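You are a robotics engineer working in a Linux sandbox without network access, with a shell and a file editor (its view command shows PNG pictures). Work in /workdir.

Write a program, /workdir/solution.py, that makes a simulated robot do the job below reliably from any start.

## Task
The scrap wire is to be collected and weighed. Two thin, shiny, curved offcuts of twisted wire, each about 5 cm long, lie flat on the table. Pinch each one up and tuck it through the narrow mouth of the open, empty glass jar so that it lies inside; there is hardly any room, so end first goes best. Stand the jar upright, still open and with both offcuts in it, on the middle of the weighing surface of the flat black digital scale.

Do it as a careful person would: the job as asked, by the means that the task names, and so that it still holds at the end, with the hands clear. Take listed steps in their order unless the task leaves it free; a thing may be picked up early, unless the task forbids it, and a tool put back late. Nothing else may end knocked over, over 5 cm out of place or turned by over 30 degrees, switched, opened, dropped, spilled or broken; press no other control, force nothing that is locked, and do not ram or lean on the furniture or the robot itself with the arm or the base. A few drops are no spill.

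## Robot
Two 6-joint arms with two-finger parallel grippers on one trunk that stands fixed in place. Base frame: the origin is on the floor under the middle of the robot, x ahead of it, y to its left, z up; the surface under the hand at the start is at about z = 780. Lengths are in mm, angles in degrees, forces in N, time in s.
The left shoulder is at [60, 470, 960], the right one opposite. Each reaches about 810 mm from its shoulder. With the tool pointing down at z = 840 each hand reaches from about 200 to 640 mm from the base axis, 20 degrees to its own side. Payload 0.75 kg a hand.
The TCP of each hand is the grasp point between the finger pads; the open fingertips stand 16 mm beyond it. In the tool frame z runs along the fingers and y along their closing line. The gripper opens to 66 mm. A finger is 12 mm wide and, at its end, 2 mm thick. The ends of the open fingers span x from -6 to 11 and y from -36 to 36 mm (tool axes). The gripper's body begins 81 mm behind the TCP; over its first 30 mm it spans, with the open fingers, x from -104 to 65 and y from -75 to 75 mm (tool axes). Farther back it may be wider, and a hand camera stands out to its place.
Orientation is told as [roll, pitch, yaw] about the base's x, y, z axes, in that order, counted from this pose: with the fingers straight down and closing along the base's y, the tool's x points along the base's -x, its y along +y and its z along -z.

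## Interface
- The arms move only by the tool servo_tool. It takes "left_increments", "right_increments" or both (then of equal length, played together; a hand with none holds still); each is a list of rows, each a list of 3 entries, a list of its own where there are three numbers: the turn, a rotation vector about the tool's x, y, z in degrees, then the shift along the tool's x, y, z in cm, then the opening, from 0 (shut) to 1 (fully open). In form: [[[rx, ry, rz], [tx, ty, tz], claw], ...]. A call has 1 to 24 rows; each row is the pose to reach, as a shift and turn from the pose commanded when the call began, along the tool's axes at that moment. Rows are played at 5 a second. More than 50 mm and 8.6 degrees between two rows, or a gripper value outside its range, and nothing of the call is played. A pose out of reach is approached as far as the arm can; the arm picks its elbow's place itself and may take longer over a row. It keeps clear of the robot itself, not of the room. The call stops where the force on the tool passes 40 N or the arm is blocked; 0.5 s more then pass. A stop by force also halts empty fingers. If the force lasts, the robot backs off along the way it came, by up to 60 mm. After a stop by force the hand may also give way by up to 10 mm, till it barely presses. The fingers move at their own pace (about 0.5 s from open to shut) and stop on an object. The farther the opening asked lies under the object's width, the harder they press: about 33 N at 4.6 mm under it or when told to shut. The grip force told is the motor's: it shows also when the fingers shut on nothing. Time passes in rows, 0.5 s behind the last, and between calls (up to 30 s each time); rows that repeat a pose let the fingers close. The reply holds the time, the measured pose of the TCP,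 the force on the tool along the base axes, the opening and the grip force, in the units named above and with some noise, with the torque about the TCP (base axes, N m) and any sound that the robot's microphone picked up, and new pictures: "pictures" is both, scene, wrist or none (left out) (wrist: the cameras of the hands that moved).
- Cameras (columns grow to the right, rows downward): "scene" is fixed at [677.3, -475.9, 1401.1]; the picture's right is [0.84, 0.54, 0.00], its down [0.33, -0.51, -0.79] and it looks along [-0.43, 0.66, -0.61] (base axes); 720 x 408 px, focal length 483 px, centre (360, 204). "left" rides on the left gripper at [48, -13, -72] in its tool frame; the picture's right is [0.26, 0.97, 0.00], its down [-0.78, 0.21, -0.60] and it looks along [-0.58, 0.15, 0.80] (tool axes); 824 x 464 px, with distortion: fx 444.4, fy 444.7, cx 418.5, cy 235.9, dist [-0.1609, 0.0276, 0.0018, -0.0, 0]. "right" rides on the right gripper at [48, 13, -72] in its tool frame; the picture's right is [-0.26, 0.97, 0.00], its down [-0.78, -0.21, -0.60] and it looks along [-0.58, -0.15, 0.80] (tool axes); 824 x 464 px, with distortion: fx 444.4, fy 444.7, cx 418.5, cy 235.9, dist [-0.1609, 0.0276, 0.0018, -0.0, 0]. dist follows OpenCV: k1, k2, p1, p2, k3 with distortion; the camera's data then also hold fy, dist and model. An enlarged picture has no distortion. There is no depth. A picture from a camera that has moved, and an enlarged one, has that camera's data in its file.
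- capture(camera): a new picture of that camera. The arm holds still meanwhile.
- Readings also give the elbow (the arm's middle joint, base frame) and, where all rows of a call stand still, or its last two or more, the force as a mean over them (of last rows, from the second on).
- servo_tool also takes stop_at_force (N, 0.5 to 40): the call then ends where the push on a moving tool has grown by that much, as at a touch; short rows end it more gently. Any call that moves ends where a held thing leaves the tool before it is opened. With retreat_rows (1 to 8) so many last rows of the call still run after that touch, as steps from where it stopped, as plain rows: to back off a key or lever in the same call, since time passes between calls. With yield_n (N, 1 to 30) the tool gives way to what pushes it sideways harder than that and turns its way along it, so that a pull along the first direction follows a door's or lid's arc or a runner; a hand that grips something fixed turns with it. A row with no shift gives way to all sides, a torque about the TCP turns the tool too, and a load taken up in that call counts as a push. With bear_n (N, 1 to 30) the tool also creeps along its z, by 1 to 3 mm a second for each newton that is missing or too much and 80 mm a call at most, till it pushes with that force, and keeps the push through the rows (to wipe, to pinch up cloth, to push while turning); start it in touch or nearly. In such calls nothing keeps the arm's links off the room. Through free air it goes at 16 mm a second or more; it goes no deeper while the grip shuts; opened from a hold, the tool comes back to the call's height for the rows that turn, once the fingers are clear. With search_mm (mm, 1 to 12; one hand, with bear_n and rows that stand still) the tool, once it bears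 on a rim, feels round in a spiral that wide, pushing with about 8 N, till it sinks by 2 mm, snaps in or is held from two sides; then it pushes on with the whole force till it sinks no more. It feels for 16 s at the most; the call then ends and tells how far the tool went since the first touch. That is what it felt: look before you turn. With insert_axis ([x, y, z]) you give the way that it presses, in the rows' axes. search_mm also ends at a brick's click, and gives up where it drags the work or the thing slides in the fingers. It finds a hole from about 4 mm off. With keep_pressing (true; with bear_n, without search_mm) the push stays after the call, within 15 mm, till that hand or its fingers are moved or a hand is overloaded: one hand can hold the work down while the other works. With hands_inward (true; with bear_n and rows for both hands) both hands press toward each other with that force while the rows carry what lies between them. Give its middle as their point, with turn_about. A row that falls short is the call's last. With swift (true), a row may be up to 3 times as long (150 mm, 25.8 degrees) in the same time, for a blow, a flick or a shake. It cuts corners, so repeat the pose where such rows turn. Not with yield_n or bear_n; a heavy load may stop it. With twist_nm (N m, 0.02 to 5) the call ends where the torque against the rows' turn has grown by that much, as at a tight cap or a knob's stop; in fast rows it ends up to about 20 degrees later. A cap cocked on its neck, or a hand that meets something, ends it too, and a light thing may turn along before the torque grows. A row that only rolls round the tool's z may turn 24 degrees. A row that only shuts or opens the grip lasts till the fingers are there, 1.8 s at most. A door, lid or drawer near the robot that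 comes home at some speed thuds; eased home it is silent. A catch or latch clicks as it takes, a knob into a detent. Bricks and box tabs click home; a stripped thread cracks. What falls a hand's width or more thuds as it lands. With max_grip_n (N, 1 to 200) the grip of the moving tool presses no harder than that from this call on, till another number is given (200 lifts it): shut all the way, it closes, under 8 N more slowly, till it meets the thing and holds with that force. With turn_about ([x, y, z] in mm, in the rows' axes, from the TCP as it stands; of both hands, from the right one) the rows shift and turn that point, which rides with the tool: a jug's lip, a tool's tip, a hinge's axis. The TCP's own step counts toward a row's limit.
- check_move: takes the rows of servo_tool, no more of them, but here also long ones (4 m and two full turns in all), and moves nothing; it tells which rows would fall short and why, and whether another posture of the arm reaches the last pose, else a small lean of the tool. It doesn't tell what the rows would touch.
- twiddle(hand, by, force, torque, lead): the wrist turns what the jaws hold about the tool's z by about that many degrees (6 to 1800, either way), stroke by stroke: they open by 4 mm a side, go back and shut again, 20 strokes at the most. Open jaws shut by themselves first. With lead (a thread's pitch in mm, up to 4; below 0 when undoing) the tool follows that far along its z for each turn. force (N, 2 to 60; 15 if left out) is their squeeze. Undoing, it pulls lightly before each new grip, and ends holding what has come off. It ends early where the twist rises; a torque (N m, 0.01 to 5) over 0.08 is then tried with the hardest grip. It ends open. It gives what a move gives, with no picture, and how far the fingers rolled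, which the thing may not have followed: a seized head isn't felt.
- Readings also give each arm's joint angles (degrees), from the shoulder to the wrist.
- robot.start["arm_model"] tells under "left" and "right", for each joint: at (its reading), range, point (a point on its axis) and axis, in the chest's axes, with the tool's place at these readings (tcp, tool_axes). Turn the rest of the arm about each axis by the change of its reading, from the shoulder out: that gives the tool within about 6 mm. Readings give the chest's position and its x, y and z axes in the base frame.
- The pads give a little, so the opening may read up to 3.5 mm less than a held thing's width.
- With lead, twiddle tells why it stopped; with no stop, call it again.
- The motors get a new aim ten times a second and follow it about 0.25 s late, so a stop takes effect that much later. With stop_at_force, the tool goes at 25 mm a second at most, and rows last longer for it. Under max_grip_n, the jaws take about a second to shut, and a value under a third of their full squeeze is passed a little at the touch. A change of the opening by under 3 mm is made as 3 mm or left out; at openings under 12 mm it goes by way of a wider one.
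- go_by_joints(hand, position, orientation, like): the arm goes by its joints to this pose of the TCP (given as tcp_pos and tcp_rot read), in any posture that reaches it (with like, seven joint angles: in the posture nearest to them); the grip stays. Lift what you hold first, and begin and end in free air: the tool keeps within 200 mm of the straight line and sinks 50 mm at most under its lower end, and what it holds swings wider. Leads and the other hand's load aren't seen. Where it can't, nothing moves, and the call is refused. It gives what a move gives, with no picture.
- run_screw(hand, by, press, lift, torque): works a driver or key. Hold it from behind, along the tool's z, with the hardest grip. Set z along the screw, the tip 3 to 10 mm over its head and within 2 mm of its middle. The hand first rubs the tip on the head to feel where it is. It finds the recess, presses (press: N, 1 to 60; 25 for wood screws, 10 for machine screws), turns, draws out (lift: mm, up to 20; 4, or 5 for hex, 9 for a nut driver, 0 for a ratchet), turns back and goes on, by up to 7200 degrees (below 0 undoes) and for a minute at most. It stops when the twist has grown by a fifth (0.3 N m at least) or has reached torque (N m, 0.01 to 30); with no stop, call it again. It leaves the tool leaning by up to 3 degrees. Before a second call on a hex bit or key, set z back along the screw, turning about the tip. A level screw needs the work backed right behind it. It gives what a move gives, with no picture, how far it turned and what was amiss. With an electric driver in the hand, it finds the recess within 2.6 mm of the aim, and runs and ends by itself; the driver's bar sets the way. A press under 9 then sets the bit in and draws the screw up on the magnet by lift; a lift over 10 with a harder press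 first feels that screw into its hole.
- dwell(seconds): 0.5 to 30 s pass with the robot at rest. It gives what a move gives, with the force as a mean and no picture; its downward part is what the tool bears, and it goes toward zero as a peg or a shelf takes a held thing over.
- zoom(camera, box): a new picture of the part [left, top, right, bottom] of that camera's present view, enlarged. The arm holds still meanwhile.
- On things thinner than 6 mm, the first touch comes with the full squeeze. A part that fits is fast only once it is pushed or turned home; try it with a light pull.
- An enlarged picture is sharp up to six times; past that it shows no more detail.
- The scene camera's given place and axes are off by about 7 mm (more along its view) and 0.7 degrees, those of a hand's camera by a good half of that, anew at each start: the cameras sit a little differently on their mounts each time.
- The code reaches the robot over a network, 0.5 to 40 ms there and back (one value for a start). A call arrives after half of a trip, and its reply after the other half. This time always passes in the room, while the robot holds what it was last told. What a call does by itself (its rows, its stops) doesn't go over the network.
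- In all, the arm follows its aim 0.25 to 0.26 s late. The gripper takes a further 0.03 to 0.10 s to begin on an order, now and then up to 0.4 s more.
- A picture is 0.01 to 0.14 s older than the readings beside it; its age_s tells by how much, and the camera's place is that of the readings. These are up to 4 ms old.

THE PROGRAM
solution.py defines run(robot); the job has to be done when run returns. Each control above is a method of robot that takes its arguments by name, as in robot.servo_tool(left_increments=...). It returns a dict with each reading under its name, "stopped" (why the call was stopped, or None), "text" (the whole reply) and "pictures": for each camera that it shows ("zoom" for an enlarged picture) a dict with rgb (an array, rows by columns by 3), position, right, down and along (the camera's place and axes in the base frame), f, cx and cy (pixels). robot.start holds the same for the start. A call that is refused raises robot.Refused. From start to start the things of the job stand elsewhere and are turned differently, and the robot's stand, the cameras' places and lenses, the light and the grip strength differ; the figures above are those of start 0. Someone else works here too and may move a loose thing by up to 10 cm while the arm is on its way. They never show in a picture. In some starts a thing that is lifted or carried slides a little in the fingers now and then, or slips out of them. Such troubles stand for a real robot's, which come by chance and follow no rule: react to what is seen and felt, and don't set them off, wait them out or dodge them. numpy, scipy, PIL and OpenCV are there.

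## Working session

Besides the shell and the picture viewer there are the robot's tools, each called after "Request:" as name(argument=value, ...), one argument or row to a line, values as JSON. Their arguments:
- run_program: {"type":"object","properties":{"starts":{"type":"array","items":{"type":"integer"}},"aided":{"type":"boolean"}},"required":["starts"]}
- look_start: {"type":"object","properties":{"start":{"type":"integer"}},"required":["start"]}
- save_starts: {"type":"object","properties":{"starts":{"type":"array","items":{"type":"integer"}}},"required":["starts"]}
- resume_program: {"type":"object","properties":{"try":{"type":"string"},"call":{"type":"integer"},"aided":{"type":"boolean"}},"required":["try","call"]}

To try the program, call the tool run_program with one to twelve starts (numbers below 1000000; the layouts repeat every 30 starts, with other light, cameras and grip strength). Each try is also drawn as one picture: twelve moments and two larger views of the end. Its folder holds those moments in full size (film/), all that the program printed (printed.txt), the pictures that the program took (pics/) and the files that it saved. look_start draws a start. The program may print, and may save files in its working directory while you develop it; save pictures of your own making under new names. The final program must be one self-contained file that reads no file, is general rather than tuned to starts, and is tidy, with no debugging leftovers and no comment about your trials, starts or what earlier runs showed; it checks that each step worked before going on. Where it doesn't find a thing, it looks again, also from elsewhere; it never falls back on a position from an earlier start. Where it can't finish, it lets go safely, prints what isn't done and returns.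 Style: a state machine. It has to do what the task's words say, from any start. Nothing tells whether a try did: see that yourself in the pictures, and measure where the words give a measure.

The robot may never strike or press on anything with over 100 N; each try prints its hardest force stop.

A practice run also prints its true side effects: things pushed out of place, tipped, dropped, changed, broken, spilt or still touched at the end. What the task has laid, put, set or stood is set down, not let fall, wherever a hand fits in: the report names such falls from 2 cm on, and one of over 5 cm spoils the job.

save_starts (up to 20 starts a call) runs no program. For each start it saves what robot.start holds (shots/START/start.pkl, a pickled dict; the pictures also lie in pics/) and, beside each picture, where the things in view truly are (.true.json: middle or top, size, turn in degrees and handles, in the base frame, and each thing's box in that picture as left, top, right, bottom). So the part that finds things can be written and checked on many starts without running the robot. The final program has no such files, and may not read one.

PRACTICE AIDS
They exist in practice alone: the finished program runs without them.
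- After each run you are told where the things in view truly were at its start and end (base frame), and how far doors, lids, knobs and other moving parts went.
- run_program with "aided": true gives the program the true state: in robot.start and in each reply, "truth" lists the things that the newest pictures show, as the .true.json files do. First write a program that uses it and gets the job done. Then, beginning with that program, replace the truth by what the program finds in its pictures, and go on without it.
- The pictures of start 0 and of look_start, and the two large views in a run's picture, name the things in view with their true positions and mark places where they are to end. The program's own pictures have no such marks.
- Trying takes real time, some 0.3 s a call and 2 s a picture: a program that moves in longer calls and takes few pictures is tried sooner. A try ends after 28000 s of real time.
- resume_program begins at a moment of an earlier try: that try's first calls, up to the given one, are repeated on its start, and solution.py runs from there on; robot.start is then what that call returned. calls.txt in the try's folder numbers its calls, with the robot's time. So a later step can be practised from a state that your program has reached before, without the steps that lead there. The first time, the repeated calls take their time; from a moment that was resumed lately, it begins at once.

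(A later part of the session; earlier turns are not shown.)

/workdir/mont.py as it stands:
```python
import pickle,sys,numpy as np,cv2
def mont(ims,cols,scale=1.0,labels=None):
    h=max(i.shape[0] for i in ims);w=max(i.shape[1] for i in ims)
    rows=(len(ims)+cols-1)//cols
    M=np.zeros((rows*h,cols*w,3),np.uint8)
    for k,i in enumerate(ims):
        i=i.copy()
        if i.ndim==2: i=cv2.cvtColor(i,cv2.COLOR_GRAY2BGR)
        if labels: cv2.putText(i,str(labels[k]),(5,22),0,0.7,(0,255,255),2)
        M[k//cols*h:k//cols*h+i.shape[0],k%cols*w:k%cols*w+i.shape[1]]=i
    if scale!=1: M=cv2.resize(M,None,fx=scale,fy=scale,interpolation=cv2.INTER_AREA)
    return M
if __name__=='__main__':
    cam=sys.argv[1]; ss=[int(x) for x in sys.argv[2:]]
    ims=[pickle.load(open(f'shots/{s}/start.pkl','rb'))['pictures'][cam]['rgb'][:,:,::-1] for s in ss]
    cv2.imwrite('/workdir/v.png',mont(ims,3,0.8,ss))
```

```bash
cd /workdir; cat src/d_view.py src/e_find.py
```

```text
# ---------------------------------------------------------------- pictures

class View:
    """A hand camera's picture, with the arm's posture when it was taken."""

    def __init__(self, arm, picture):
        self.arm, self.q, self.gap = arm, arm.q.copy(), arm.gap
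        self.picture = picture
        self.rgb = picture["rgb"]
        place, axes = arm.read_pose(self.q)
        told = np.array([picture["right"], picture["down"], picture["along"]]).T
        self.mount_place = axes.T @ (picture["position"] - place)
        self.mount_axes = axes.T @ Rotation.from_matrix(told).as_matrix()

    def foreseen(self, q, gap):
        """The same camera in another posture, to tell what it would have in view."""
        view = copy.copy(self)
        view.q, view.gap = q, gap
        return view

    def camera(self):
        """True place and axes of the camera."""
        place, axes = self.arm.pose(self.q)
        return (place + axes @ (self.mount_place + self.arm.error[6:9]),
                axes @ self.mount_axes @ rotation(self.arm.error[9:12]))

    def _slopes(self, points):
        """Directions to points, as right and down per unit along the view."""
        place, axes = self.camera()
        local = ((points - place) @ axes).astype(np.float32)
        return np.clip(local[..., :2] / np.maximum(local[..., 2:], 1e-3), -8, 8)

    def pixels(self, points):
        """The pixels of a raster of points, and which of these are in plain view."""
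        slopes = self._slopes(points)
        x, y = np.moveaxis(slopes, -1, 0)
        k1, k2, p1, p2, k3 = np.float32(self.picture.get("dist", np.zeros(5)))
        r2 = x * x + y * y
        swell = 1 + r2 * (k1 + r2 * (k2 + r2 * k3))
        f = self.picture["f"]
        u = f * (x * swell + 2 * p1 * x * y + p2 * (r2 + 2 * x * x)) + self.picture["cx"]
        v = (self.picture.get("fy", f) * (y * swell + 2 * p2 * x * y + p1 * (r2 + 2 * y * y))
             + self.picture["cy"])
        height, width = self.rgb.shape[:2]
        inside = (r2 < 2.2) & (u > 1) & (u < width - 2) & (v > 1) & (v < height - 2)
        hidden = cv2.remap(self._fingers(), 300 * slopes + 450, None, cv2.INTER_NEAREST)
        return np.where(inside[..., None], np.dstack([u, v]), -9).astype(np.float32), inside & (hidden == 0)

    def sample(self, points):
        """The colours at a raster of points, and which of these are in plain view."""
        pixels, seen = self.pixels(points)
        colours = cv2.remap(self.rgb, pixels, None, cv2.INTER_LINEAR)
        return np.minimum(colours * self.arm.colour_gain, 255), seen

    def _fingers(self):
        """Mask of the fingers over the directions of view, with a small margin."""
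        place, axes = self.arm.pose(self.q)
        mask = np.zeros((900, 900), np.uint8)
        for sense in (-1, 1):
            corners = (FINGER + [0, self.gap / 2, 0]) * [1, sense, 1]
            outline = np.int32(300 * self._slopes(place + corners @ axes.T) + 450)
            for first in range(0, len(outline) - 4, 4):
                cv2.fillConvexPoly(mask, cv2.convexHull(outline[first:first + 8]), 1)
        return cv2.dilate(mask, np.ones((11, 11), np.uint8))


class Grid:
    """A level raster: rows run along x, columns along y."""

    def __init__(self, low, high, cell):
        self.low, self.cell = np.array(low[:2], float), cell
        self.shape = tuple(np.ceil((np.array(high[:2]) - self.low) / cell).astype(int))

    @classmethod
    def around(cls, point, reach, cell):
        return cls(point[:2] - reach, point[:2] + reach, cell)

    def place(self, index):
        return self.low + self.cell * np.asarray(index, float)

    def points(self, z):
        flat = self.place(np.moveaxis(np.indices(self.shape), 0, -1))
        return np.dstack([flat, np.full(self.shape, z)])


def blur(image, sigma):
    return cv2.GaussianBlur(np.asarray(image, np.float32), (0, 0), sigma)


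def shrink(mask, cells):
    return cv2.erode(mask.astype(np.uint8), np.ones((2 * cells + 1,) * 2, np.uint8)) > 0


def is_wood(image):
    red, green, blue = np.moveaxis(blur(image, 1.2), -1, 0)
    return (red > 1.35 * green) & (red > 1.5 * blue) & (red > 25)


def is_black(image):
    red, green, blue = np.moveaxis(blur(image, 1.2), -1, 0)
    return (red < 1.35 * green) & (red > 0.9 * green) & (green < 1.3 * blue + 5) & (red < 185)


# ------------------------------------------------------------- calibration

def balance(arm, views):
    """Take the colour cast out of an arm's camera, going by the table where no glare pales it."""
    arm.colour_gain = np.ones(3, np.float32)
    points = Grid((280, -200), (560, 200), 4).points(TABLE)
    samples = [view.sample(points) for view in views if view.arm is arm]
    colours = np.vstack([blur(image, 1)[shrink(seen & (image.max(2) < 240), 1)] for image, seen in samples]) + 1
    if len(colours) > 300:
        hues = colours / colours[:, 1:2]
        arm.colour_gain *= TABLE_HUE / np.median(hues[hues[:, 0] >= np.percentile(hues[:, 0], 70)], axis=0)


def grain(view):
    """Marks in the table's grain: their rough places, rays and descriptors."""
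    grid = Grid((200, -350), (640, 420), 1.0)
    image, seen = view.sample(grid.points(TABLE))
    wood = shrink(is_wood(image) & seen, 2)
    shade = np.log(image.sum(2) + 20)
    detail = (blur(shade, 0.6) - blur(shade * wood, 8) / (blur(wood, 8) + 1e-4)) * wood
    sift = cv2.SIFT_create(1200, contrastThreshold=0.015, edgeThreshold=20)
    marks, codes = sift.detectAndCompute(np.clip(128 + 700 * detail, 0, 255).astype(np.uint8),
                                         shrink(wood, 2).astype(np.uint8))
    if len(marks) < 20:
        return None
    places = grid.place([mark.pt[::-1] for mark in marks]) - 0.25 * grid.cell
    eye, axes = view.camera()
    rays = (np.c_[places, np.full(len(places), TABLE)] - eye) @ axes
    return places.astype(np.float32), rays / rays[:, 2:], codes / length(codes)[:, None]


def shared_rays(one, other):
    """Rays of the marks that two views have in common."""
    likeness = one[2] @ other[2].T
    for axis in (0, 1):
        likeness[np.abs(one[0][:, None, axis] - other[0][None, :, axis]) > 130] = 0
    second, best = np.partition(likeness, -2, axis=1)[:, -2:].T
    i = np.flatnonzero(1 - best < 0.64 * (1 - second))
    j = likeness.argmax(1)[i]
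    if len(i) >= 15:
        fits = cv2.findHomography(one[0][i], other[0][j], cv2.RANSAC, 1.2)[1]
        if fits is not None and fits.sum() >= 15:
            keep = np.flatnonzero(fits)
            keep = keep[::len(keep) // 40 + 1]
            return one[1][i[keep]], other[1][j[keep]]
    return None


def calibrate(arms, views):
    """Fit the arms' errors so that all views agree on the table's grain.

    Returns the remaining disagreement, about in pixels, and the views that took part.
    """
    for arm in arms:
        balance(arm, views)
    marks = [grain(view) for view in views]
    pairs = [(i, j, *rays) for i, j in itertools.combinations(range(len(views)), 2)
             if marks[i] and marks[j] and (rays := shared_rays(marks[i], marks[j]))]
    if not pairs:
        return np.inf, []
    owners = np.concatenate([np.tile([i, j], (len(a), 1)) for i, j, a, _ in pairs]).T
    rays = np.stack([np.vstack([pair[k] for pair in pairs]) for k in (2, 3)])

    def misfit(errors):
        for arm, error in zip(arms, errors.reshape(len(arms), -1)):
            arm.error = error
        eyes, axes = (np.array(part)[owners] for part in zip(*(view.camera() for view in views)))
        ways = apply(axes, rays)
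        depth = (TABLE - eyes[..., 2]) / ways[..., 2]
        hits = eyes[..., :2] + ways[..., :2] * depth[..., None]
        return ((hits[0] - hits[1]) * (600 / depth.sum(0))[:, None]).ravel()

    spread = np.tile(Arm.ERROR_SPREAD, len(arms))
    errors = np.concatenate([arm.error for arm in arms])
    for outlier in (30, 20, 10, 5, 2, 1, 1, 1):
        miss = misfit(errors)
        slope = np.stack([(misfit(errors + nudge) - miss) / 1e-4
                          for nudge in 1e-4 * np.eye(len(errors))], 1)
        doubt = 1 + np.repeat(length(miss.reshape(-1, 2)) / outlier, 2)**2
        weighted = slope.T * (min(4, 6000 / len(miss)) / doubt)
        errors = errors - np.linalg.solve(weighted @ slope + np.diag(spread**-2.0),
                                          weighted @ miss + errors / spread**2)
    return np.median(np.abs(misfit(errors))), [views[i] for i in np.unique(owners)]


# ---------------------------------------------------------- finding things

@dataclass
class Found:
    """A thing's place, which way its own x axis points, and how well it fits."""
    place: np.ndarray
    heading: float
    score: float
    tilt: float = 0.0       # how far it has tipped over towards its heading
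    views: tuple = ()       # the pictures that show it best

    @property
    def axes(self):
        return turn(2, self.heading) @ turn(1, self.tilt)

    def world(self, local):
        return self.place + np.asarray(local, float) @ self.axes.T

    def local(self, points):
        return (points - self.place) @ self.axes


def evidence(views, grid, z, measure):
    """A measure of the pictures at height z, averaged with sharper views counting more."""
    total, weight = np.zeros(grid.shape, np.float32), np.zeros(grid.shape, np.float32)
    points = grid.points(z)
    for view in views:
        image, seen = view.sample(points)
        if seen.any():
            eye = view.camera()[0]
            share = shrink(seen, 2) * (eye[2] - z) / length(points - eye)**3 * 1e5
            image[~seen] = np.median(image[seen], axis=0)
            total += share * measure(image, grid.cell)
            weight += share
    return total / (weight + 0.02)


def search(field, grid, z, pattern, reach, headings, count=1):
    """The best separate places of a pattern in a field."""
    cells = int(reach / grid.cell)
    offsets = Grid(-cells * grid.cell * np.ones(2), (cells + 0.5) * grid.cell * np.ones(2),
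                   grid.cell).points(0.0)
    best, which = np.full(grid.shape, -9, np.float32), np.zeros(grid.shape)
    for heading in headings:
        on, off = (np.float32(part) for part in pattern(offsets @ turn(2, heading)))
        score = cv2.filter2D(field, -1, on / on.sum() - off / off.sum(),
                             borderType=cv2.BORDER_CONSTANT)
        which[score > best] = heading
        best = np.maximum(best, score)
    found = []
    for _ in range(count):
        i, j = np.unravel_index(best.argmax(), best.shape)
        found.append(Found(at_height(grid.place((i, j)), z), which[i, j], float(best[i, j])))
        cv2.circle(best, (int(j), int(i)), int(20 / grid.cell), -9, -1)
    return found


def wire_curve(along):
    """Points of an offcut in its own frame, from one end (-1) to the other (1)."""
    along = np.asarray(along, float)
    return np.stack([WIRE_HALF * along, WIRE_BOW * (0.5 - along**2), 0 * along], -1)


WIRE = wire_curve(np.linspace(-1, 1, 13))


def wire_coordinates(local):
    """How far along an offcut points lie, and how many mm to one side of it."""
    along = local[..., 0] / WIRE_HALF
    return along, (local[..., 1] - wire_curve(along)[..., 1]) / np.hypot(1, 2 * WIRE_BOW * along / WIRE_HALF)


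def wire_pattern(local):
    """The wire itself, against its flanks and where its ends would go on."""
    along, aside = np.abs(wire_coordinates(local))
    on = np.clip(1.8 - aside, 0, 1) * (along < 1)
    flanks = (aside > 3.2) & (aside < 6) & (along < 1)
    beyond = (aside < 2.5) & (along > 1.1) & (along < 1.3)
    return on, flanks + 3.0 * beyond


def sparkle(image, cell):
    """How far each spot stands out from the surface around it, from 0 to 1."""
    ground = cv2.medianBlur(image.astype(np.uint8), int(4.5 / cell) * 2 + 1)
    odd = blur(np.abs(np.log((image + 25) / (ground + 25.0))).mean(2), 0.7 / cell)
    return odd**2 / (odd**2 + (0.03 + 1.5 * blur(np.minimum(odd, 0.1), 6 / cell))**2)


def glitter(image, cell):
    """How strongly each spot's brightness ripples in every direction, from 0 to 1."""
    shade = blur(np.log(image.mean(2) + 25), 0.25 / cell)
    along_x, along_y = np.gradient(shade, cell)
    xx, yy, xy = (blur(part, 0.9 / cell) for part in (along_x**2, along_y**2, along_x * along_y))
    ripple = (xx + yy) / 2 - np.hypot((xx - yy) / 2, xy)
    return ripple**2 / (ripple**2 + 0.04**4)


def wire_likeness(image, cell):
    """Sparkle and glitter together, but not in the cracks between boards."""
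    crack = blur(image[..., 0], 0.7 / cell) < 0.45 * blur(image[..., 0], 10 / cell)
    return (sparkle(image, cell) + glitter(image, cell)) / 2 * shrink(~crack, int(2.5 / cell))


def find_wires(views, grid, count):
    """The likeliest offcuts on the table, best first; clutter to either side counts against one."""
    field = evidence(views, grid, WIRE_Z, wire_likeness)
    wires = []
    for rough in search(field, grid, WIRE_Z, wire_pattern, 36, range(0, 360, 8), count):
        near = Grid.around(rough.place, 42, 0.5)
        field = evidence(views, near, WIRE_Z, wire_likeness)
        wire, = search(field, near, WIRE_Z, wire_pattern, 36, rough.heading + np.arange(-8, 9, 2))
        along, aside = wire_coordinates(wire.local(near.points(WIRE_Z)))
        sides = [(np.abs(along) < 1) & (np.abs(aside - middle) < 4) for middle in (-8, 8)]
        wire.score -= max(field[side].sum() / (side.sum() + 1) for side in sides)
        wires.append(wire)
    return sorted(wires, key=lambda wire: -wire.score)


def wires_in_jar(view, jar):
    """The two likeliest offcuts on the jar's floor, the second not counting the first's marks."""
    grid = Grid.around(jar.place, 36, 0.4)
    z = jar.place[2] + 6
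    points, eye = grid.points(z), view.camera()[0]
    at_neck = eye + (points - eye) * (jar.place[2] + RING_HEIGHT - eye[2]) / (z - eye[2])
    floor, neck = (length((part - jar.place)[..., :2]) for part in (points, at_neck))
    field = evidence([view], grid, z, glitter) * (floor < JAR_RADIUS - 2) * (np.abs(neck - RING_RADIUS) > 4)
    wires = []
    for _ in range(2):
        wires += search(field, grid, z, wire_pattern, 36, range(0, 360, 4))
        trace = wires[-1].world(wire_curve(np.linspace(-1.05, 1.05, 60)))
        field[length(points[:, :, None] - trace).min(2) < 3] = 0
    return wires


def find_held(view, held):
    """Where a pinched offcut's points lie in the tool frame, given where they are expected."""
    nearest = length(held - TIP).argmin()
    ahead = held[min(nearest + 1, len(held) - 1)] - held[max(nearest - 1, 0)]
    normal = np.cross(held[0] - held[6], held[-1] - held[6])
    skew, slip, aside = (part[:, None] for part in choices(range(-30, 31, 3), range(-6, 7, 2), (-1.2, 0, 1.2)))
    guesses = placed(held - held[nearest] + (slip * ahead / length(ahead))[:, None],
                     held[nearest] + aside * [0, 1, 0], rotation(skew * normal / length(normal)))
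    pixels, seen = view.pixels(placed(guesses, *view.arm.pose(view.q)))
    middles = (pixels[:, 1:] + pixels[:, :-1]) / 2
    field = blur(glitter(view.rgb.astype(np.float32), 0.25), 5)
    shown = length(np.diff(pixels, axis=1)) / 4 * (seen[:, 1:] & seen[:, :-1])
    fit = (shown * (cv2.remap(field, middles, None, cv2.INTER_LINEAR) - 0.45)).sum(1)
    doubt = np.log1p((skew / 15)**2 + (slip / 3)**2)[:, 0]
    return guesses[np.argmax(fit - 1.2 * doubt)]


def gold(image, cell):
    red, green, blue = np.moveaxis(blur(image, 0.4 / cell), -1, 0)
    return np.clip(5 * (green - blue - 0.9 * np.abs(red - green)) / (green + 30), 0, 1)


def thin_gold(image, cell):
    """Gold in narrow bands only, so that the lid doesn't pass for the jar's ring."""
    disc = cv2.getStructuringElement(cv2.MORPH_ELLIPSE, (int(4.5 / cell) * 2 + 1,) * 2)
    return cv2.morphologyEx(gold(image, cell), cv2.MORPH_TOPHAT, disc)


def ring_pattern(local):
    aside = np.abs(length(local) - RING_RADIUS)
    return np.clip(2.2 - aside, 0, 1), (aside > 4) & (aside < 7)


def lid_pattern(local):
    radius = length(local)
    return radius < LID_RADIUS - 1, (radius > LID_RADIUS + 2) & (radius < LID_RADIUS + 8)


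RING = RING_HEIGHT * UP + RING_RADIUS * unit(np.arange(0, 360, 10))


def ring_in_view(views, feet):
    """The share of an upright jar's ring that the views would show, for each place of its foot."""
    return np.any([view.pixels(np.reshape(feet, (-1, 1, 3)) + RING)[1] for view in views], 0).mean(1)


def find_jar(views, grid, floor=TABLE):
    """The upright jar, told by its gold ring; its place is the middle of its foot."""
    z = floor + RING_HEIGHT
    jar, = search(evidence(views, grid, z, thin_gold), grid, floor, ring_pattern, 33, [0])
    near = Grid.around(jar.place, 40, 0.4)
    jar, = search(evidence(views, near, z, thin_gold), near, floor, ring_pattern, 33, [0])
    jar.score /= max(ring_in_view(views, jar.place)[0], 0.6)
    return jar


def milky(image, cell):
    """How much each spot looks like the jar's glass: not red like the wood, nor dark like the scale."""
    red, green, _ = np.moveaxis(blur(image, 0.7 / cell) + 1, -1, 0)
    wood = np.median(green[red / green >= np.percentile(red / green, 70)])
    return np.clip((1.35 - red / green) / 0.2, 0, 1) * np.clip((green / wood - 0.85) / 0.3, 0, 1)


def amber(image, cell):
    """The ring of a fallen jar, which mirrors the wood in places."""
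    _, green, blue = np.moveaxis(blur(image, 0.3 / cell) + 8, -1, 0)
    return np.maximum(np.clip(5 * (0.66 - blue / green), 0, 1), thin_gold(image, cell))


def lying_pattern(local):
    out = box_distance(local, np.array([JAR_HEIGHT / 2, JAR_RADIUS]), 15)
    return out < 0, (out > 8) & (out < 24)


def heel(tilt):
    """How far the middle of a tipped jar's foot is over what it rests on."""
    return JAR_RADIUS * np.sin(np.radians(tilt))


def jar_outline(margin):
    """Points this far outside the jar's outline, as it is seen from along its own x axis."""
    sides = [[0, sense * (radius + margin), z] for radius, z in JAR_PROFILE for sense in (-1, 1)]
    ends = [[sense * radius, y, z] for radius, z in ((28, 2 - margin), (21, JAR_HEIGHT + margin))
            for sense in (-1, 1) for y in (-8, 8)]
    return np.array(sides + ends, float)


def jar_judge(views):
    """A function that scores poses of the jar by its outline and the near half of its ring."""
    parts = [RING[np.r_[-9:10]]] + [np.vstack([jar_outline(m), jar_outline(m + 5)]) for m in (-9, 2)]
    kinds = np.repeat(np.eye(3), [len(part) for part in parts], axis=0)
    images = [np.minimum(view.rgb * view.arm.colour_gain, 255) for view in views]
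    fields = [np.dstack([blur(amber(image, 0.5), 1.2)] + 2 * [milky(image, 0.5)]) for image in images]

    def judge(feet, axes):
        total, weight = 0.0, 1e-3
        for view, field in zip(views, fields):
            sight = view.camera()[0] - feet
            facing = axes @ turn(2, bearing(apply(inverse(axes), sight)))
            pixels, seen = view.pixels(placed(np.vstack(parts), feet, facing))
            share = (seen * (250 / length(sight)[:, None])**2)[..., None] * kinds
            total += (share * cv2.remap(field, pixels, None, cv2.INTER_LINEAR)).sum(1)
            weight += share.sum(1)
        ring, inside, outside = (total / weight).T
        return inside - outside + np.sqrt(ring)
    return judge


def settle_jar(judge, jar):
    """The best pose of the jar near a first guess."""
    nudges = np.transpose(choices(*[(-1, 0, 1)] * 5))
    middle = JAR_HEIGHT / 2 * UP
    for step in (12, 8, 6, 4, 3, 2, 1.5, 1, 0.7):
        axes = jar.axes @ rotation(step * nudges[:, [3, 4, 0]] * [1, 1, 0])
        feet = jar.world(middle) + step * nudges[:, :3] * [1, 1, 0.5] - axes @ middle
        scores = judge(feet, axes)
        best = scores.argmax()
        jar = Found(feet[best], bearing(axes[best, :, 2]), scores[best], tilt_of(axes[best, :, 2]))
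    return jar


def find_fallen_jar(views, grid, standing):
    """The best fit of a jar that lies somewhere, or leans where one seems to stand."""
    z = TABLE + JAR_RADIUS + 4
    blob, = search(evidence(views, grid, z, milky), grid, z, lying_pattern, 75, range(0, 180, 15))
    guesses = [Found(blob.place - JAR_HEIGHT / 2 * unit(heading), heading, 0.0, 90)
               for heading in (blob.heading, blob.heading + 180)]
    judge = jar_judge(views)
    return max((settle_jar(judge, guess) for guess in guesses + [standing]), key=lambda jar: jar.score)


def find_jar_anyhow(views, grid, scale):
    """The jar standing, leaning or lying on the table or the scale, or None."""
    floors = (TABLE, TABLE + SCALE_HEIGHT)
    standing = max((find_jar(views, grid, floor) for floor in floors), key=lambda jar: jar.score)
    if standing.score < 1.7 * JAR_SURE:
        fallen = find_fallen_jar(views, Grid((250, -280), scale.place[:2] + [150, 170], 2.5), standing)
        if fallen.tilt > 11 and fallen.score > FALLEN_SURE:
            return fallen
    return standing if standing.score > JAR_SURE else None


def within_jar(point, jar):
    local = jar.local(point)
    return length(local[:2]) < JAR_RADIUS + 3 and -3 < local[2] < RING_HEIGHT


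def find_lid(views, grid):
    field = evidence(views, grid, TABLE + LID_HEIGHT, gold)
    return search(field, grid, TABLE, lid_pattern, 36, [0])[0]


def box_distance(local, half, corner=0.0):
    """Distance outside a rectangle with rounded corners; below zero inside it."""
    over = np.abs(local[..., :2]) - half + corner
    return length(np.maximum(over, 0)) + np.minimum(over.max(-1), 0) - corner


def blackness(image, _):
    """Above zero for black and below for wood, which counts more: a slanted view adds the scale's side."""
    return is_black(image) - 3.0 * is_wood(image)


def scale_pattern(inner, outer):
    def bands(local):
        out = box_distance(local, SCALE_HALF, SCALE_CORNER)
        return (out < 0) & (out > -inner), (out > 0) & (out < outer)
    return bands


def find_scale(views, grid):
    """The scale's top; its x axis points away from the display."""
    z = TABLE + SCALE_HEIGHT
    field = evidence(views, grid, z, blackness).clip(-1, 1) / 2
    scale, = search(field, grid, z, scale_pattern(90, 20), 165, range(0, 180, 4))
    near = Grid.around(scale.place, 160, 1.0)
    field = evidence(views, near, z, blackness).clip(-1, 1) / 2
    scale, = search(field, near, z, scale_pattern(8, 8), 150, scale.heading + np.arange(-4, 4.1, 0.5))
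    light = evidence(views, near, z, lambda image, _: image.mean(2))
    local = scale.local(near.points(z))
    ends = [light[box_distance(local - [sense * DISPLAY_AT, 0, 0], DISPLAY_HALF) < 0].mean()
            for sense in (1, -1)]
    scale.heading = float(wrap(scale.heading + 180 * np.argmax(ends)))
    return scale


def scale_fits(views, scale):
    """Whether the views show the scale where it is thought to be."""
    seen = find_scale(views, Grid.around(scale.place, 220, 3))
    askew = abs(wrap(2 * (seen.heading - scale.heading))) / 2
    return seen.score > SCALE_SURE and length(seen.place - scale.place) < 6 and askew < 8
```

```bash
cd /workdir; cat src/f_plan.py; cat dev/logging_.py dev/hook.py; cat dev/sab.py; cat lg.sh; cat /tmp/ed.py; ls; ls dev
```

```text
# ---------------------------------------------------------------- planning

def spaced(low, high, pitch):
    return np.linspace(low, high, int(abs(high - low) / pitch) + 2)


def finger_points(gap):
    """Points along the edges of both fingers, tool frame."""
    rings = (FINGER + [0, gap / 2, 0]).reshape(-1, 4, 3)
    one = np.vstack([np.linspace(a, b, count).reshape(-1, 3)
                     for a, b, count in zip(rings, rings[1:], (13, 3, 3))])
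    return np.vstack([one, one * [1, -1, 1]])


BODY = np.vstack([np.transpose(choices(spaced(*x, 18), spaced(*y, 18), z)) for x, y, z in BODY_BOXES])
OPEN_RAY = np.array([-0.45, 0.0, 0.89])     # a hand camera's best view between open fingers
SHUT_RAY = np.array([-0.27, 0.0, 0.96])     # and past shut ones


def column_distance(outside, above):
    """Distance from a thing that stands on the table."""
    return np.hypot(np.maximum(outside, 0), np.maximum(above, 0)) + np.minimum(np.maximum(outside, above), 0)


@dataclass
class Bench:
    """What is known to stand on the table."""
    jar: Found
    lid: Found
    scale: Found
    wires: list

    def distance(self, points, jar=True):
        """How near a set of points comes to the things that stand up from the table.

        The back of the bench, beyond the things of the job, counts as crowded.
        """
        z = points[..., 2] - TABLE
        back = max([self.scale.place[0] + 160] + [thing.place[0] + 70 for thing in [self.jar] + self.wires])
        gaps = [column_distance(box_distance(self.scale.local(points), SCALE_HALF), z - SCALE_HEIGHT),
                column_distance(length((points - self.lid.place)[..., :2]) - LID_RADIUS, z - LID_HEIGHT),
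                column_distance(back - points[..., 0], z - 120),
                column_distance(points[..., 0] - STAND_X, points[..., 2] - STAND_Z) - 8]
        if jar:
            local = self.jar.local(points)
            gaps.append(column_distance(length(local[..., :2]) - JAR_RADIUS,
                                        np.abs(local[..., 2] - JAR_HEIGHT / 2) - JAR_HEIGHT / 2))
        return np.min(gaps, axis=(0, -1))

    def clearance(self, place, axes, gap, jar=True):
        """How near the hand comes to anything, but for the fingers to the table."""
        body = placed(BODY, place, axes)
        return np.minimum.reduce([self.distance(body), body[..., 2].min(-1) - TABLE,
                                  self.distance(placed(finger_points(gap), place, axes), jar)])

    def free_spots(self, start):
        """Places on the open table before the robot, the roomiest and nearest to a start first."""
        x, y = choices(range(300, 481, 20), range(-200, 161, 20))
        spots = np.c_[x, y, np.full(len(x), TABLE)]
        others = [thing for thing in [self.jar] + self.wires if thing is not start]
        apart = np.min([length(spots - thing.place) for thing in others] + [np.full(len(x), 180)], 0)
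        free = (self.distance(spots[:, None], False) > JAR_RADIUS + 20) & (apart > 80)
        return spots[free][np.argsort((0.15 * length(spots - start.place) - apart)[free])]


def shortfall(value, wanted):
    return np.maximum(wanted - value, 0) / wanted


@dataclass
class Pinch:
    """How to take an offcut: where along it, and the tool's axes in the offcut's frame."""
    arm: Arm
    along: float
    axes: np.ndarray
    cost: float = 0.0

    def pose(self, wire):
        """The TCP's pose with the fingertips' lower edge on the table at the offcut."""
        axes = turn(2, wire.heading) @ self.axes
        edges = apply(axes[..., None, :, :], TIP + np.array([[-5.5, 0, 0], [5.5, 0, 0]]))
        low = edges[..., 2].min(-1)
        weight = np.exp((low[..., None] - edges[..., 2]) / 3)[..., None]
        contact = (edges * weight).sum(-2) / weight.sum(-2)
        contact[..., 2] = low + WIRE_Z - TABLE
        return wire.world(wire_curve(self.along)) - contact, axes

    def held(self):
        """The offcut's points in the tool frame, once the pads have lined it up."""
        tangent = bearing(wire_curve(self.along + 0.01) - wire_curve(self.along - 0.01))
        skew = wrap(2 * (bearing(self.axes[:, 1]) - 90 - tangent)) / 2
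        spot = wire_curve(self.along)
        place, axes = self.pose(Found(np.zeros(3), 0.0, 1.0))
        return ((WIRE - spot) @ turn(2, skew).T + spot - place) @ axes


@dataclass
class Tuck:
    """How to let an offcut go: the TCP's offset from the jar's foot, and its axes."""
    offset: np.ndarray
    axes: np.ndarray
    hover: float    # this much higher, the offcut clears the rim
    cost: float


def plan_tuck(arm, held, bench):
    """The best way to hang a held offcut end first into the jar, or None."""
    swing, lean, roll = choices(range(-60, 61, 15), range(20, 66, 5), range(-165, 180, 15))
    axes = tool_axes(arm.heading_to(bench.jar.place) + swing, lean, roll)
    wire = held @ inverse(axes)
    middle = wire[..., :2].mean(1)
    for step in range(2, 30):
        farthest = length(wire[..., :2] - middle[:, None]).argmax(1)
        middle += (wire[np.arange(len(wire)), farthest, :2] - middle) / (step + 1)
    radius = length(wire[..., :2] - middle[:, None]).max(1)
    fingers = finger_points(RELEASE_GAP) @ inverse(axes)
    outside = length(fingers[..., :2] - middle[:, None]) - (MOUTH_RADIUS - RIM_MARGIN)
    height = (np.minimum(8 * outside, RIM_MARGIN) - fingers[..., 2]).max(1)
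    offset = np.c_[-middle, JAR_HEIGHT + height]
    depth = -(height + wire[..., 2].mean(1))
    hover = 10 - (height + wire[..., 2].min(1))
    place = bench.jar.place + offset
    room = np.minimum(arm.room_at(place, axes), arm.room_at(place + hover[:, None] * UP, axes))
    cost = (radius - 8) / 3 - depth / 10 + 3 * shortfall(room, 15)**2 + np.abs(swing) / 90
    cost[(radius > MOUTH_RADIUS - 7) | (room < 0) | (depth < 0)] = np.inf
    for i in np.argsort(cost)[:40]:
        if cost[i] < np.inf and bench.clearance(place[i], axes[i], RELEASE_GAP, False) > 12:
            return Tuck(offset[i], axes[i], hover[i], cost[i])
    return None


def plan_sighting(arm, place, axes, jar):
    """A posture with the same axes, near a place and no lower, that has the jar's ring in view."""
    shifts = np.transpose(choices(range(-120, 121, 15), range(-120, 121, 15), (0, 30, 60)))
    shown = ring_in_view([arm.lens.foreseen(arm.joints(place, axes), arm.gap)], jar.place - shifts)
    q = arm.joints(place + shifts, axes)
    return q[np.argmax(np.where(arm.room(q) > 0, shown - length(shifts) / 300, -9))]


def possible_pinches(arms, wire, bench, misses):
    """Each way to pinch an offcut, with how far behind its middle the fingers take it.

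    Ways like those that have missed before cost more.
    """
    behind, sense, skew, lean, roll, tilt = choices((-0.65, -0.45, -0.25, 0, 0.25, 0.45, 0.65), (-1, 1),
                                                    (-15, 0, 15), range(5, 41, 5), (0, 180), (-7, 0, 7))
    along = -sense * behind
    tangent = bearing(sense[:, None] * (wire_curve(along + 0.01) - wire_curve(along - 0.01)))
    local = turn(2, tangent + skew) @ turn(0, tilt) @ tool_axes(0, lean, roll)
    place, axes = Pinch(None, along, local).pose(wire)
    plain = np.abs(skew) / 20 + np.abs(tilt) / 3 + np.abs(lean - 25) / 25 + (roll == 0)
    plain += sum(length(rotation_vector(miss.T @ axes)) < 18 for miss in misses)
    for arm in arms:
        top = arm.raised(place, axes)
        room = np.minimum(arm.room_at(place, axes), arm.room_at(top, axes) + 5)
        usable = np.flatnonzero(room > 0)
        clear = np.min([bench.clearance(spot[usable], axes[usable], gap) for spot, gap in (
            (place, PINCH_GAP), (place + LOOK_RISE * UP, LOOK_GAP), ((place + top) / 2, LOOK_GAP))], 0)
        cost = plain[usable] + 3 * shortfall(room[usable], 15)**2 + 8 * shortfall(clear, 25)**2
        for i, price in zip(usable[clear > 6], cost[clear > 6]):
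            yield Pinch(arm, along[i], local[i], price), behind[i]


def plan_pinch(arms, wire, bench, misses=()):
    """The best way to pinch up an offcut, or None.

    It is one that leads straight on to the jar, unless another is so much easier that
    it is worth laying the offcut down somewhere better first.
    """
    ways = list(possible_pinches(arms, wire, bench, misses))
    plans = [replace(pinch, cost=pinch.cost + abs(behind) + 3.5) for pinch, behind in ways]
    direct = [replace(pinch, cost=pinch.cost + 2 * abs(behind - 0.45)) for pinch, behind in ways if behind >= 0]
    for pinch in sorted(direct, key=lambda pinch: pinch.cost)[:40]:
        if tuck := plan_tuck(pinch.arm, pinch.held(), bench):
            plans.append(replace(pinch, cost=pinch.cost + tuck.cost))
    return min(plans, key=lambda pinch: pinch.cost, default=None)


def plan_laying(pinch, wire, bench):
    """Where to lay a pinched offcut so that it is easy to take again; else where it was."""
    arm = pinch.arm
    for spot in bench.free_spots(wire)[:60]:
        for swing in (0, 180, 30, 210, -30, 150):
            laid = Found(at_height(spot, WIRE_Z), arm.heading_to(spot) + swing, wire.score)
            place, axes = pinch.pose(laid)
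            if arm.room_at(place, axes) > 8 and bench.clearance(place, axes, PINCH_GAP) > 12:
                again = plan_pinch([arm], laid, bench)
                if again and again.cost < 2:
                    return laid
                break
    return wire


def plan_view(arms, point, distance, bench, side=None):
    """An arm and a posture that look down on a point from a distance, or None.

    The view comes from straight above, or a little from the side of a given heading.
    """
    swing, lean, roll = choices(range(-90, 91, 15), range(10, 51, 5), range(-170, 171, 10))
    ray = -UP if side is None else -turn(2, side) @ turn(1, 25) @ UP
    options = []
    for arm in arms:
        axes = tool_axes(arm.heading_to(point) + swing, lean, roll)
        place = point - distance * ray - axes @ arm.lens.mount_place
        q = arm.joints(place, axes)
        off = length(ray @ axes - OPEN_RAY) if arm.opening else 4 * length(ray @ axes - SHUT_RAY)
        cost = 8 * off + 2 * shortfall(arm.room(q), 15) + np.abs(q - arm.q).max(1) / 150
        cost[~(arm.room(q) > 0) | (off > 0.3)] = np.inf
        options += [(cost[i], arm, q[i]) for i in np.argsort(cost)[:20]
                    if cost[i] < np.inf and bench.clearance(place[i], axes[i], FULL_GAP) > 18]
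    return min(options, key=lambda option: option[0])[1:] if options else None


@dataclass
class Carry:
    """How to take the jar by its neck and where to put it: the tool's axes at both ends."""
    arm: Arm
    goal: Found
    first: np.ndarray
    last: np.ndarray
    cost: float = 0.0


def neck_grip(jar, axes):
    """The TCP's place with the fingertips across the jar's neck, just over its ring."""
    axes = jar.axes.T @ axes
    dip = 5.5 * np.abs(axes[..., 2:, 0])
    return jar.world((RING_HEIGHT + dip) * UP - axes @ (TIP - [0, 0, 5]) * [1, 1, 0] - (axes @ TIP) * UP)


def jar_way(foot, up, axes, goal, like):
    """The held jar's foot and the tool's axes on the way to over a goal.

    The jar is just high enough to clear the scale.  It takes on the goal's tilt as it
    goes, and turns till the fingers close along the same line as those of the given axes.
    """
    share = np.linspace(0, 1, 17)
    heading, tilt = bearing(up), tilt_of(up)
    tipping = (goal.tilt - tilt) * share
    tipped = turn(2, heading) @ turn(1, tipping) @ turn(2, -heading) @ axes
    spin = wrap(bearing(like[:, 1]) - bearing(tipped[-1, :, 1]))
    way = turn(2, spin * share) @ tipped
    ups = way @ axes.T @ up
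    first, last = foot + RING_HEIGHT * up, goal.world(RING_HEIGHT * UP)
    feet = first + share[:, None] * (last - first) - RING_HEIGHT * ups
    feet[:, 2] = TABLE + SCALE_HEIGHT + 12 + heel(tilt + tipping)
    return feet, way


def plan_carry(arms, goal, bench):
    """The best way to take the jar to a goal, or None."""
    jar = bench.jar
    swing, twist, lean, roll = choices([0] if goal.tilt else range(-75, 76, 15),
                                       range(-30, 31, 15) if jar.tilt else [0], range(10, 91, 5), (0, 180))
    plain = np.abs(lean - 20 - (jar.tilt + goal.tilt) / 3) / 20 + np.abs(swing) / 60 + np.abs(twist) / 30
    options = []
    for arm in arms:
        first, last = (pose.axes @ tool_axes(twist if pose.tilt else arm.heading_to(pose.place) + swing, lean, roll)
                       for pose in (jar, goal))
        start, end = neck_grip(jar, first), neck_grip(goal, last)
        at_ends = np.min([arm.room_at(place + rise * UP, axes)
                          for place, axes in ((start, first), (end, last)) for rise in (0, 45)], 0)
        order = np.argsort(plain + 4 * shortfall(at_ends, 15)**2)
        for i in order[at_ends[order] > 0][:60]:
            feet, way = jar_way(jar.place, jar.axes[:, 2], first[i], goal, last[i])
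            places = np.vstack([start[i], feet + way @ first[i].T @ (start[i] - jar.place), end[i]])
            axes = np.vstack([way[:1], way, way[-1:]])
            room = min(at_ends[i], arm.room_at(places, axes).min())
            clear = bench.clearance(places[::2], axes[::2], FULL_GAP, False).min() if room > 0 else 0
            if clear > 4:
                cost = plain[i] + 0.7 * (roll[i] == 0) + 4 * shortfall(room, 15)**2 + 8 * shortfall(clear, 25)**2
                options.append(Carry(arm, goal, first[i], last[i], cost))
    return min(options, key=lambda carry: carry.cost, default=None)


def plan_shift(arms, bench, tries=60):
    """A way to stand the jar elsewhere on the table, out of the offcuts' way, or None."""
    moves = []
    for spot in bench.free_spots(bench.jar)[:tries]:
        if length(spot - bench.jar.place) > 40 and (move := plan_carry(arms, Found(spot, 0.0, 1.0), bench)):
            moves.append(move)
            if move.cost < 2.5:
                break
    return min(moves, key=lambda move: move.cost, default=None)


def plan_righting(arms, bench):
    """A way to stand a fallen jar up, or to lay it so that this gets easier; or None."""
    best = plan_shift(arms, bench)
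    if bench.jar.tilt < 60 or (best and best.cost < 4):
        return best
    for spot, heading in itertools.product(bench.free_spots(bench.jar)[:40:4], (180, 120, 240)):
        laid = Found(spot + heel(90) * UP - JAR_HEIGHT / 2 * unit(heading), heading, 1.0, 90)
        if move := plan_carry(arms, laid, bench):
            then = plan_shift(arms, replace(bench, jar=laid), 6)
            if then and then.cost < 2.5 and not (best and best.cost < move.cost + 1):
                return move
    return best

import pickle, time
_LOG=[];_OUT=open('log.txt','w')
def dbg(*a):
    print(*[np.round(x,1) if isinstance(x,(np.ndarray,float)) else x for x in a],file=_OUT,flush=True)
np.set_printoptions(suppress=True,linewidth=250)
_look=Arm.look
def _look2(self):
    v=_look(self);_LOG.append(dict(side=self.side,q=v.q,gap=v.gap,picture=v.picture,error=self.error.copy(),tag=_TAG[0]));dbg('  look',len(_LOG)-1,self.side,_TAG[0]);return v
Arm.look=_look2
_TAG=['']
_rd=Arm._read
def _rd2(self,reply):
    _rd(self,reply);self.force=np.array(reply[self.side+'_ft_force']);self.text=reply.get('text','');self.t=reply['time_s']
Arm._read=_rd2
_pl=Arm._play
def _pl2(self,commands,**o):
    try:_pl(self,commands,**o)
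    except Blocked as e:
        dbg('  BLOCKED',e,'|',self.text[:0].replace('\n',' '));raise
    finally:dbg('   ',self.side[0],len(commands),'tcp',self.pose()[0],'q',self.q,'lead',self.command-self.q,'gap',self.gap,'F',self.force.round(),'t',self.t)
Arm._play=_pl2
def dump(robot,**extra):
    st=dict(robot.start)
    pickle.dump(dict(start=st,views=_LOG,**extra),open('log.pkl','wb'))

import builtins
def print(*a,**k):
    if 'file' in k:builtins.print(*a,**k)
    else:builtins.print(' '.join(map(str,a))[:400 if a and str(a[0]).startswith('cali') else 90]);builtins.print(*a,file=_OUT,flush=True)
import traceback
def _zoom(robot,p,name,r=60):
    P=robot.start['pictures']['scene'];d=p-np.array(P['position']);z=d@P['along']
    u=P['cx']+P['f']*(d@P['right'])/z;v=P['cy']+P['f']*(d@P['down'])/z
    u=np.clip(u,r*1.5,719-r*1.5);v=np.clip(v,r,407-r)
    im=robot.zoom(camera='scene',box=[int(u-1.5*r),int(v-r),int(u+1.5*r),int(v+r)])['pictures']['zoom']['rgb']
    cv2.imwrite(f'z_{len(_LOG):03d}_{name}.png',im[:,:,::-1])
_SEQ=[]
def _snap(job):
    b=job.bench
    return None if b is None else {k:[dict(vars(x),views=()) for x in v] if k=='wires' else dict(vars(v)) for k,v in vars(b).items() if k in('jar','lid','scale','wires')}
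_JOB=[]
def _wrap(name):
    f=getattr(Job,name)
    def g(self):
        _TAG[0]=name;_SEQ.append(name);dbg('==',name,'inside',self.inside);n=len(_LOG)
        try:
            r=f(self)
        finally:
            for e in _LOG[n:]:e.setdefault('B',_snap(self));e.setdefault('held',self.held)
        if name=='choose' and r is State.APPROACH:dbg('  pinch',self.grip.arm.side,self.grip.along,self.grip.cost)
        if name=='choose' and self.move and r in(State.GRASP_JAR,State.CHECK_SCALE):dbg('  move',self.move.arm.side,self.move.goal.place,self.move.goal.heading,self.move.goal.tilt,self.move.cost)
        if name=='survey' and self.bench:dbg('  bench',[(x.place,round(x.score,2)) for x in [self.bench.jar,self.bench.lid,self.bench.scale]+self.bench.wires])
        return r
    setattr(Job,name,g)
for _s in State:
    if hasattr(Job,_s.name.lower()):_wrap(_s.name.lower())
def _logged(name):
    f=globals()[name]
    def g(*a,**k):
        r=f(*a,**k);dbg('  ',name,[(x.place.round(1).tolist(),round(float(x.heading)),round(float(x.score),2))+(('tilt',float(x.tilt)) if x.tilt else ()) for x in (r if isinstance(r,list) else [r])] if name!='calibrate' else (round(r[0],2),len(r[1])));return r
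    globals()[name]=g
for _n in('find_jar','find_wires','wires_in_jar','find_scale','calibrate','find_fallen_jar'):_logged(_n)
def run(robot):
    job=Job(robot)
    try:job.run()
    except Exception:dbg(traceback.format_exc());raise
    finally:
        print(' '.join(s[:4] for s in _SEQ));dump(robot,errors=[a.error for a in job.arms],B=_snap(job))

_cs=Job.check_scale;_done=[]
def _sab(self):
    if _done:return _cs(self)
    _done.append(1);rng=np.random.default_rng(int(abs(sum(self.robot.start['left_tcp_pos'])*1000+self.arms[0].error[0]*1e6)));b=self.bench
    mode=_MODE if _MODE is not None else rng.integers(3)
    if mode<2:
        for k in range(40):
            goal=Found(b.scale.world([rng.uniform(-60,60),-85-(rng.uniform(4,12) if mode else rng.uniform(15,25)),3]),0.0,1.0)
            move=plan_carry(self.arms,goal,b)
            if move and move.cost<4:break
        print('SAB edge',b.scale.local(goal.place).round());self.move=move
        r=self.grasp_jar()
        if r is not State.CARRY:return r
        self.put_jar(move.goal,move.last);self.park(self.arm)
        return State.SURVEY
    for k in range(4000):
        if k%40==0:h=rng.uniform(0,360)
        arm=self.arms[rng.integers(2)];first=tool_axes(h+180*rng.integers(2),rng.uniform(5,50),180*rng.integers(2))
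        p0=neck_grip(b.jar,first);pv=b.jar.place+31*unit(h);R=turn(2,h)@turn(1,np.linspace(0,46,10))@turn(2,-h)
        pl=pv+R@(p0-pv)+3*UP;ax=R@first;q=arm.joints(pl,ax);top=b.jar.place+124*unit(h)
        if top[0]>b.scale.place[0]+110 or top[0]<280 or length(top-b.lid.place)<60:continue
        if min(arm.room(q).min(),arm.room_at(p0+45*UP,first),arm.room_at(pl[-1]+45*UP,ax[-1]))>5 and b.clearance(pl,ax,66,False).min()>15:break
    else:return _cs(self)
    print('SAB tip',round(h));self.move=Carry(arm,b.jar,first,first)
    r=self.grasp_jar()
    if r is not State.CARRY:return r
    arm.follow(q,learn=False);arm.grip(FULL_GAP);self.park(self.arm)
    return State.SURVEY
Job.check_scale=_sab
_MODE=None
#!/bin/bash
# lg.sh run [full]
f=/workdir/runs/$1/log.txt
if [ -n "$2" ]; then sed -n '/== survey/,$p' $f | cut -c1-200; else sed -n '/== survey/,$p' $f | grep -v '^    [lr] ' | grep -v '  bench' | cut -c1-200; fi
def sub(f,a,b):
    f='/workdir/src/'+f
    t=open(f).read();assert t.count(a)==1,(f,a,t.count(a));open(f,'w').write(t.replace(a,b))
build.sh
dev
lay.py
lg.sh
mont.py
pics
runs
shots
solution.py
src
start0
v.png
v1.png
arm1.py
ba.py
base0.py
col.py
creep.py
e1.py
e2.py
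e3.py
e4.py
e5.py
ew.py
ew2.py
ew3.py
fit2.py
fitk.py
held.py
hook.py
kin0.py
logging_.py
mkheld.py
mkly.py
mksw.py
mkw.py
moved.py
off.py
sab.py
sfm.py
show.py
sv.py
t1.py
t10.py
t11.py
t12.py
t13.py
t14.py
t15.py
t16.py
t17.py
t18.py
t19.py
t2.py
t20.py
t21.py
t22.py
t23.py
t24.py
t25.py
t3.py
t4.py
t5.py
t6.py
t7.py
t8.py
t9.py
truthcam.py
x_pinch.py
```

```bash
cd /workdir; cp -r src /tmp/src_v4; cat dev/x_pinch.py; cat dev/off.py; cat dev/t23.py; cat dev/t24.py; cat dev/sv.py; ls runs | tail -40
```

```text
def run(robot):
    global PRESS
    job=Job(robot)
    try:
        job.calibrate();job.survey();R={}
        for wire in list(job.bench.wires):
            home=replace(wire)
            for k in range(12):
                PRESS=(0.0,0.6,1.0)[k%3]
                try:
                    for _ in range(3):
                        job.grip=plan_pinch(job.arms,wire,job.bench);job.wire=wire
                        s=job.approach()
                        if s is not State.CHOOSE:break
                    if s is not State.PINCH:dbg('lost');break
                    s=job.pinch();r=f'{job.arm.gap}'
                except Blocked as e:
                    r='B'
                    try:
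                        job.arm.grip(0);job.arm.slide(job.arm.pose()[0]+22*UP,learn=False);r+=f'{job.arm.gap}'
                    except Blocked:r+='B'
                R.setdefault((tuple(home.place[:2].astype(int).tolist()),PRESS),[]).append(r);dbg('RESULT',PRESS,r)
                if job.holds_wire():
                    pl,ax=job.grip.pose(home);a=job.arm
                    a.slide(pl+15*UP,ax,learn=False);a.slide(pl-2*UP,ax,step=5,learn=False);a.grip(PINCH_GAP);a.slide(pl+22*UP,ax,learn=False)
                    wire.place,wire.heading=home.place,home.heading
        for k,v in R.items():print(k,' '.join(v))
    except Exception:dbg(traceback.format_exc());raise
    finally:dump(robot,errors=[a.error for a in job.arms],B=_snap(job))
import os,sys,types,pickle,glob
sys.path.insert(0,'/workdir')
from mont import mont
for f in sorted(glob.glob('/workdir/src/*.py')): exec(compile(open(f).read(),f,'exec'))
View.from_above=lambda self,g,z:self.sample(g.points(z))
np.set_printoptions(suppress=True,linewidth=220)
def load(run):
    D=pickle.load(open(run if run[0]=='/' else f'/workdir/runs/{run}/log.pkl','rb'));rb=types.SimpleNamespace(start=D['start'])
    rb.start['pictures']=pickle.load(open('/workdir/shots/0/start.pkl','rb'))['pictures'] if 'pictures' not in rb.start else rb.start['pictures']
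    A={s:Arm(rb,s) for s in('left','right')};V=[]
    for e in D['views']:
        a=A[e['side']];a.q=e['q'];a.gap=e['gap'];v=View(a,e['picture']);v.tag=e['tag'];v.e=e;V.append(v)
    for a,er in zip(A.values(),D['errors']):a.error=er
    if len(V)>=14:
        for a in A.values():balance(a,V[:14])
    return A,V,D
def bgr(x): return np.ascontiguousarray(np.clip(x,0,255).astype(np.uint8)[:,:,::-1])
def save(im,n='v.png'): cv2.imwrite('/workdir/'+n,im)
import json,warnings
warnings.simplefilter('ignore')
def truth(s):
    T={}
    for c in ['scene','left','right']:
        for t in json.load(open(f'/workdir/shots/{s%30}/pics/000_{c}.true.json'))['things']:T.setdefault(t['name'],t)
    return T
def fused(V,g,z):
    S=[v.from_above(g,z) for v in V];a=np.array([np.where(s[...,None],im,np.nan) for im,s in S]);return np.nan_to_num(np.nanmedian(a,0))
S7=[1,2,5,7,9,11,17,28]
def proj(v,P):
    pl,ax=v.camera();p=v.picture;K=np.array([[p['f'],0,p['cx']],[0,p.get('fy',p['f']),p['cy']],[0,0,1.]])
    return cv2.projectPoints(((np.asarray(P,float).reshape(-1,3)-pl)@ax),np.zeros(3),np.zeros(3),K,np.array(p.get('dist',np.zeros(5)),float))[0][:,0]
def dots(im,v,P,c=(0,255,0),r=1):
    for u in proj(v,P):
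        if np.abs(u).max()<3000:cv2.circle(im,tuple(int(round(x)) for x in u),r,c,-1)
    return im
def circ(c,r,n=24): return c+r*unit(np.arange(n)*360/n)
exec(open('/workdir/dev/off.py').read())
from multiprocessing import Pool
cv2.setNumThreads(1)
def one(run):
    try:A,V,D=load(run)
    except Exception as e:return []
    out=[]
    for i,v in enumerate(V[:-1]):
        if v.tag=='tuck' and V[i+1].tag=='count':
            c=V[i+1];j=Found(**v.e['B']['jar']);pl,ax=v.arm.pose(v.q);w=placed(v.e['held'],pl,ax)-j.place-93*UP
            lo,hi=w[w[:,2].argmin()],w[w[:,2].argmax()];ch=w[0]-w[-1]
            g=Grid.around(j.place,42,0.5);im=bgr(c.sample(g.points(j.place[2]+6))[0])
            cl=np.degrees(np.arcsin(abs(ax[2,1])))
            out.append((im,f'{run[1:3]}_{run[9:]}',f'{run} {i} lean {tilt_of(-ax[:,2]):.0f} close {cl:.0f} depth {-w[:,2].mean():.0f} low {lo[2]:.0f} r {length(lo[:2]):.0f} hi {hi[2]:.0f} rmax {length(w[:,:2]).max():.0f} slope {np.degrees(np.arcsin(abs(ch[2])/length(ch))):.0f} dgap {v.gap-V[i-1].gap:.1f}'))
    return out
if __name__=='__main__':
    runs=[r.split('/')[-1] for p in sys.argv[1:] for r in sorted(glob.glob(f'/workdir/runs/{p}*'))]
    with Pool(4) as p:R=sum(p.map(one,runs),[])
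    for r in R:print(r[2])
    save(mont([r[0] for r in R],11,1,[r[1] for r in R]))
exec(open('/workdir/dev/off.py').read())
ims=[];L=[]
for run,ii in(('016_start115',(19,20,21)),('014_start103',(21,22,23))):
  A,V,D=load(run)
  for i in ii:
    v=V[i];im=cv2.resize(bgr(v.rgb),None,fx=2,fy=2,interpolation=cv2.INTER_CUBIC);j=Found(**v.e['B']['jar'])
    for P,c in((placed(v.e['held'],*v.arm.pose(v.q)),(0,255,0)),(circ(j.place+93*UP,22,40),(255,0,0)),(circ(j.place+78*UP,24.25,40),(0,0,255))):
        for u in proj(v,P):
            if np.abs(u).max()<3000:cv2.circle(im,tuple(int(2*x) for x in u),2,c,-1)
    ims.append(im[:520,660:1260]);L.append(f'{run} {i} {v.tag} {v.gap}')
save(mont(ims,3,1,L))
A,V,D=load('016_start115');v=V[21];print(v.e['held'].round(1));j=Found(**v.e['B']['jar']);pl,ax=v.arm.pose(v.q);print((placed(v.e['held'],pl,ax)-j.place).round(1),ax.round(2),pl+ax@TIP-j.place)
# sv.py run:idx,idx ...   shows views with overlays
exec(open('/workdir/dev/off.py').read())
ims=[];L=[]
for a in sys.argv[1:]:
    r,ii=a.split(':');A,V,D=load(r)
    for i in map(int,ii.split(',')):
        v=V[i];im=bgr(v.rgb);B=v.e.get('B')
        if B:
            jar=B['jar']['place'];dots(im,v,circ(jar+78*UP,24.25),(255,0,0))
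            if v.e.get('held') is not None and v.gap<8:dots(im,v,placed(v.e['held'],*v.arm.pose(v.q)))
            elif v.tag=='approach':
                for w in B['wires']:dots(im,v,Found(**w).world(WIRE))
        ims.append(im);L.append(f'{r} {i} {v.tag} {v.gap}')
save(mont(ims,3,0.75,L))
012_start57
013_start39
013_start63
013_start66
013_start70
013_start75
013_start81
013_start87
014_start103
014_start104
014_start106
014_start108
014_start109
014_start110
014_start112
014_start113
014_start114
014_start115
014_start116
014_start94
015_start114
015_start115
015_start29
015_start37
015_start42
015_start63
015_start66
015_start70
016_start115
016_start29
016_start37
016_start42
016_start51
016_start63
016_start66
016_start70
017_start115
018_start115
019_start115
020_start115
```

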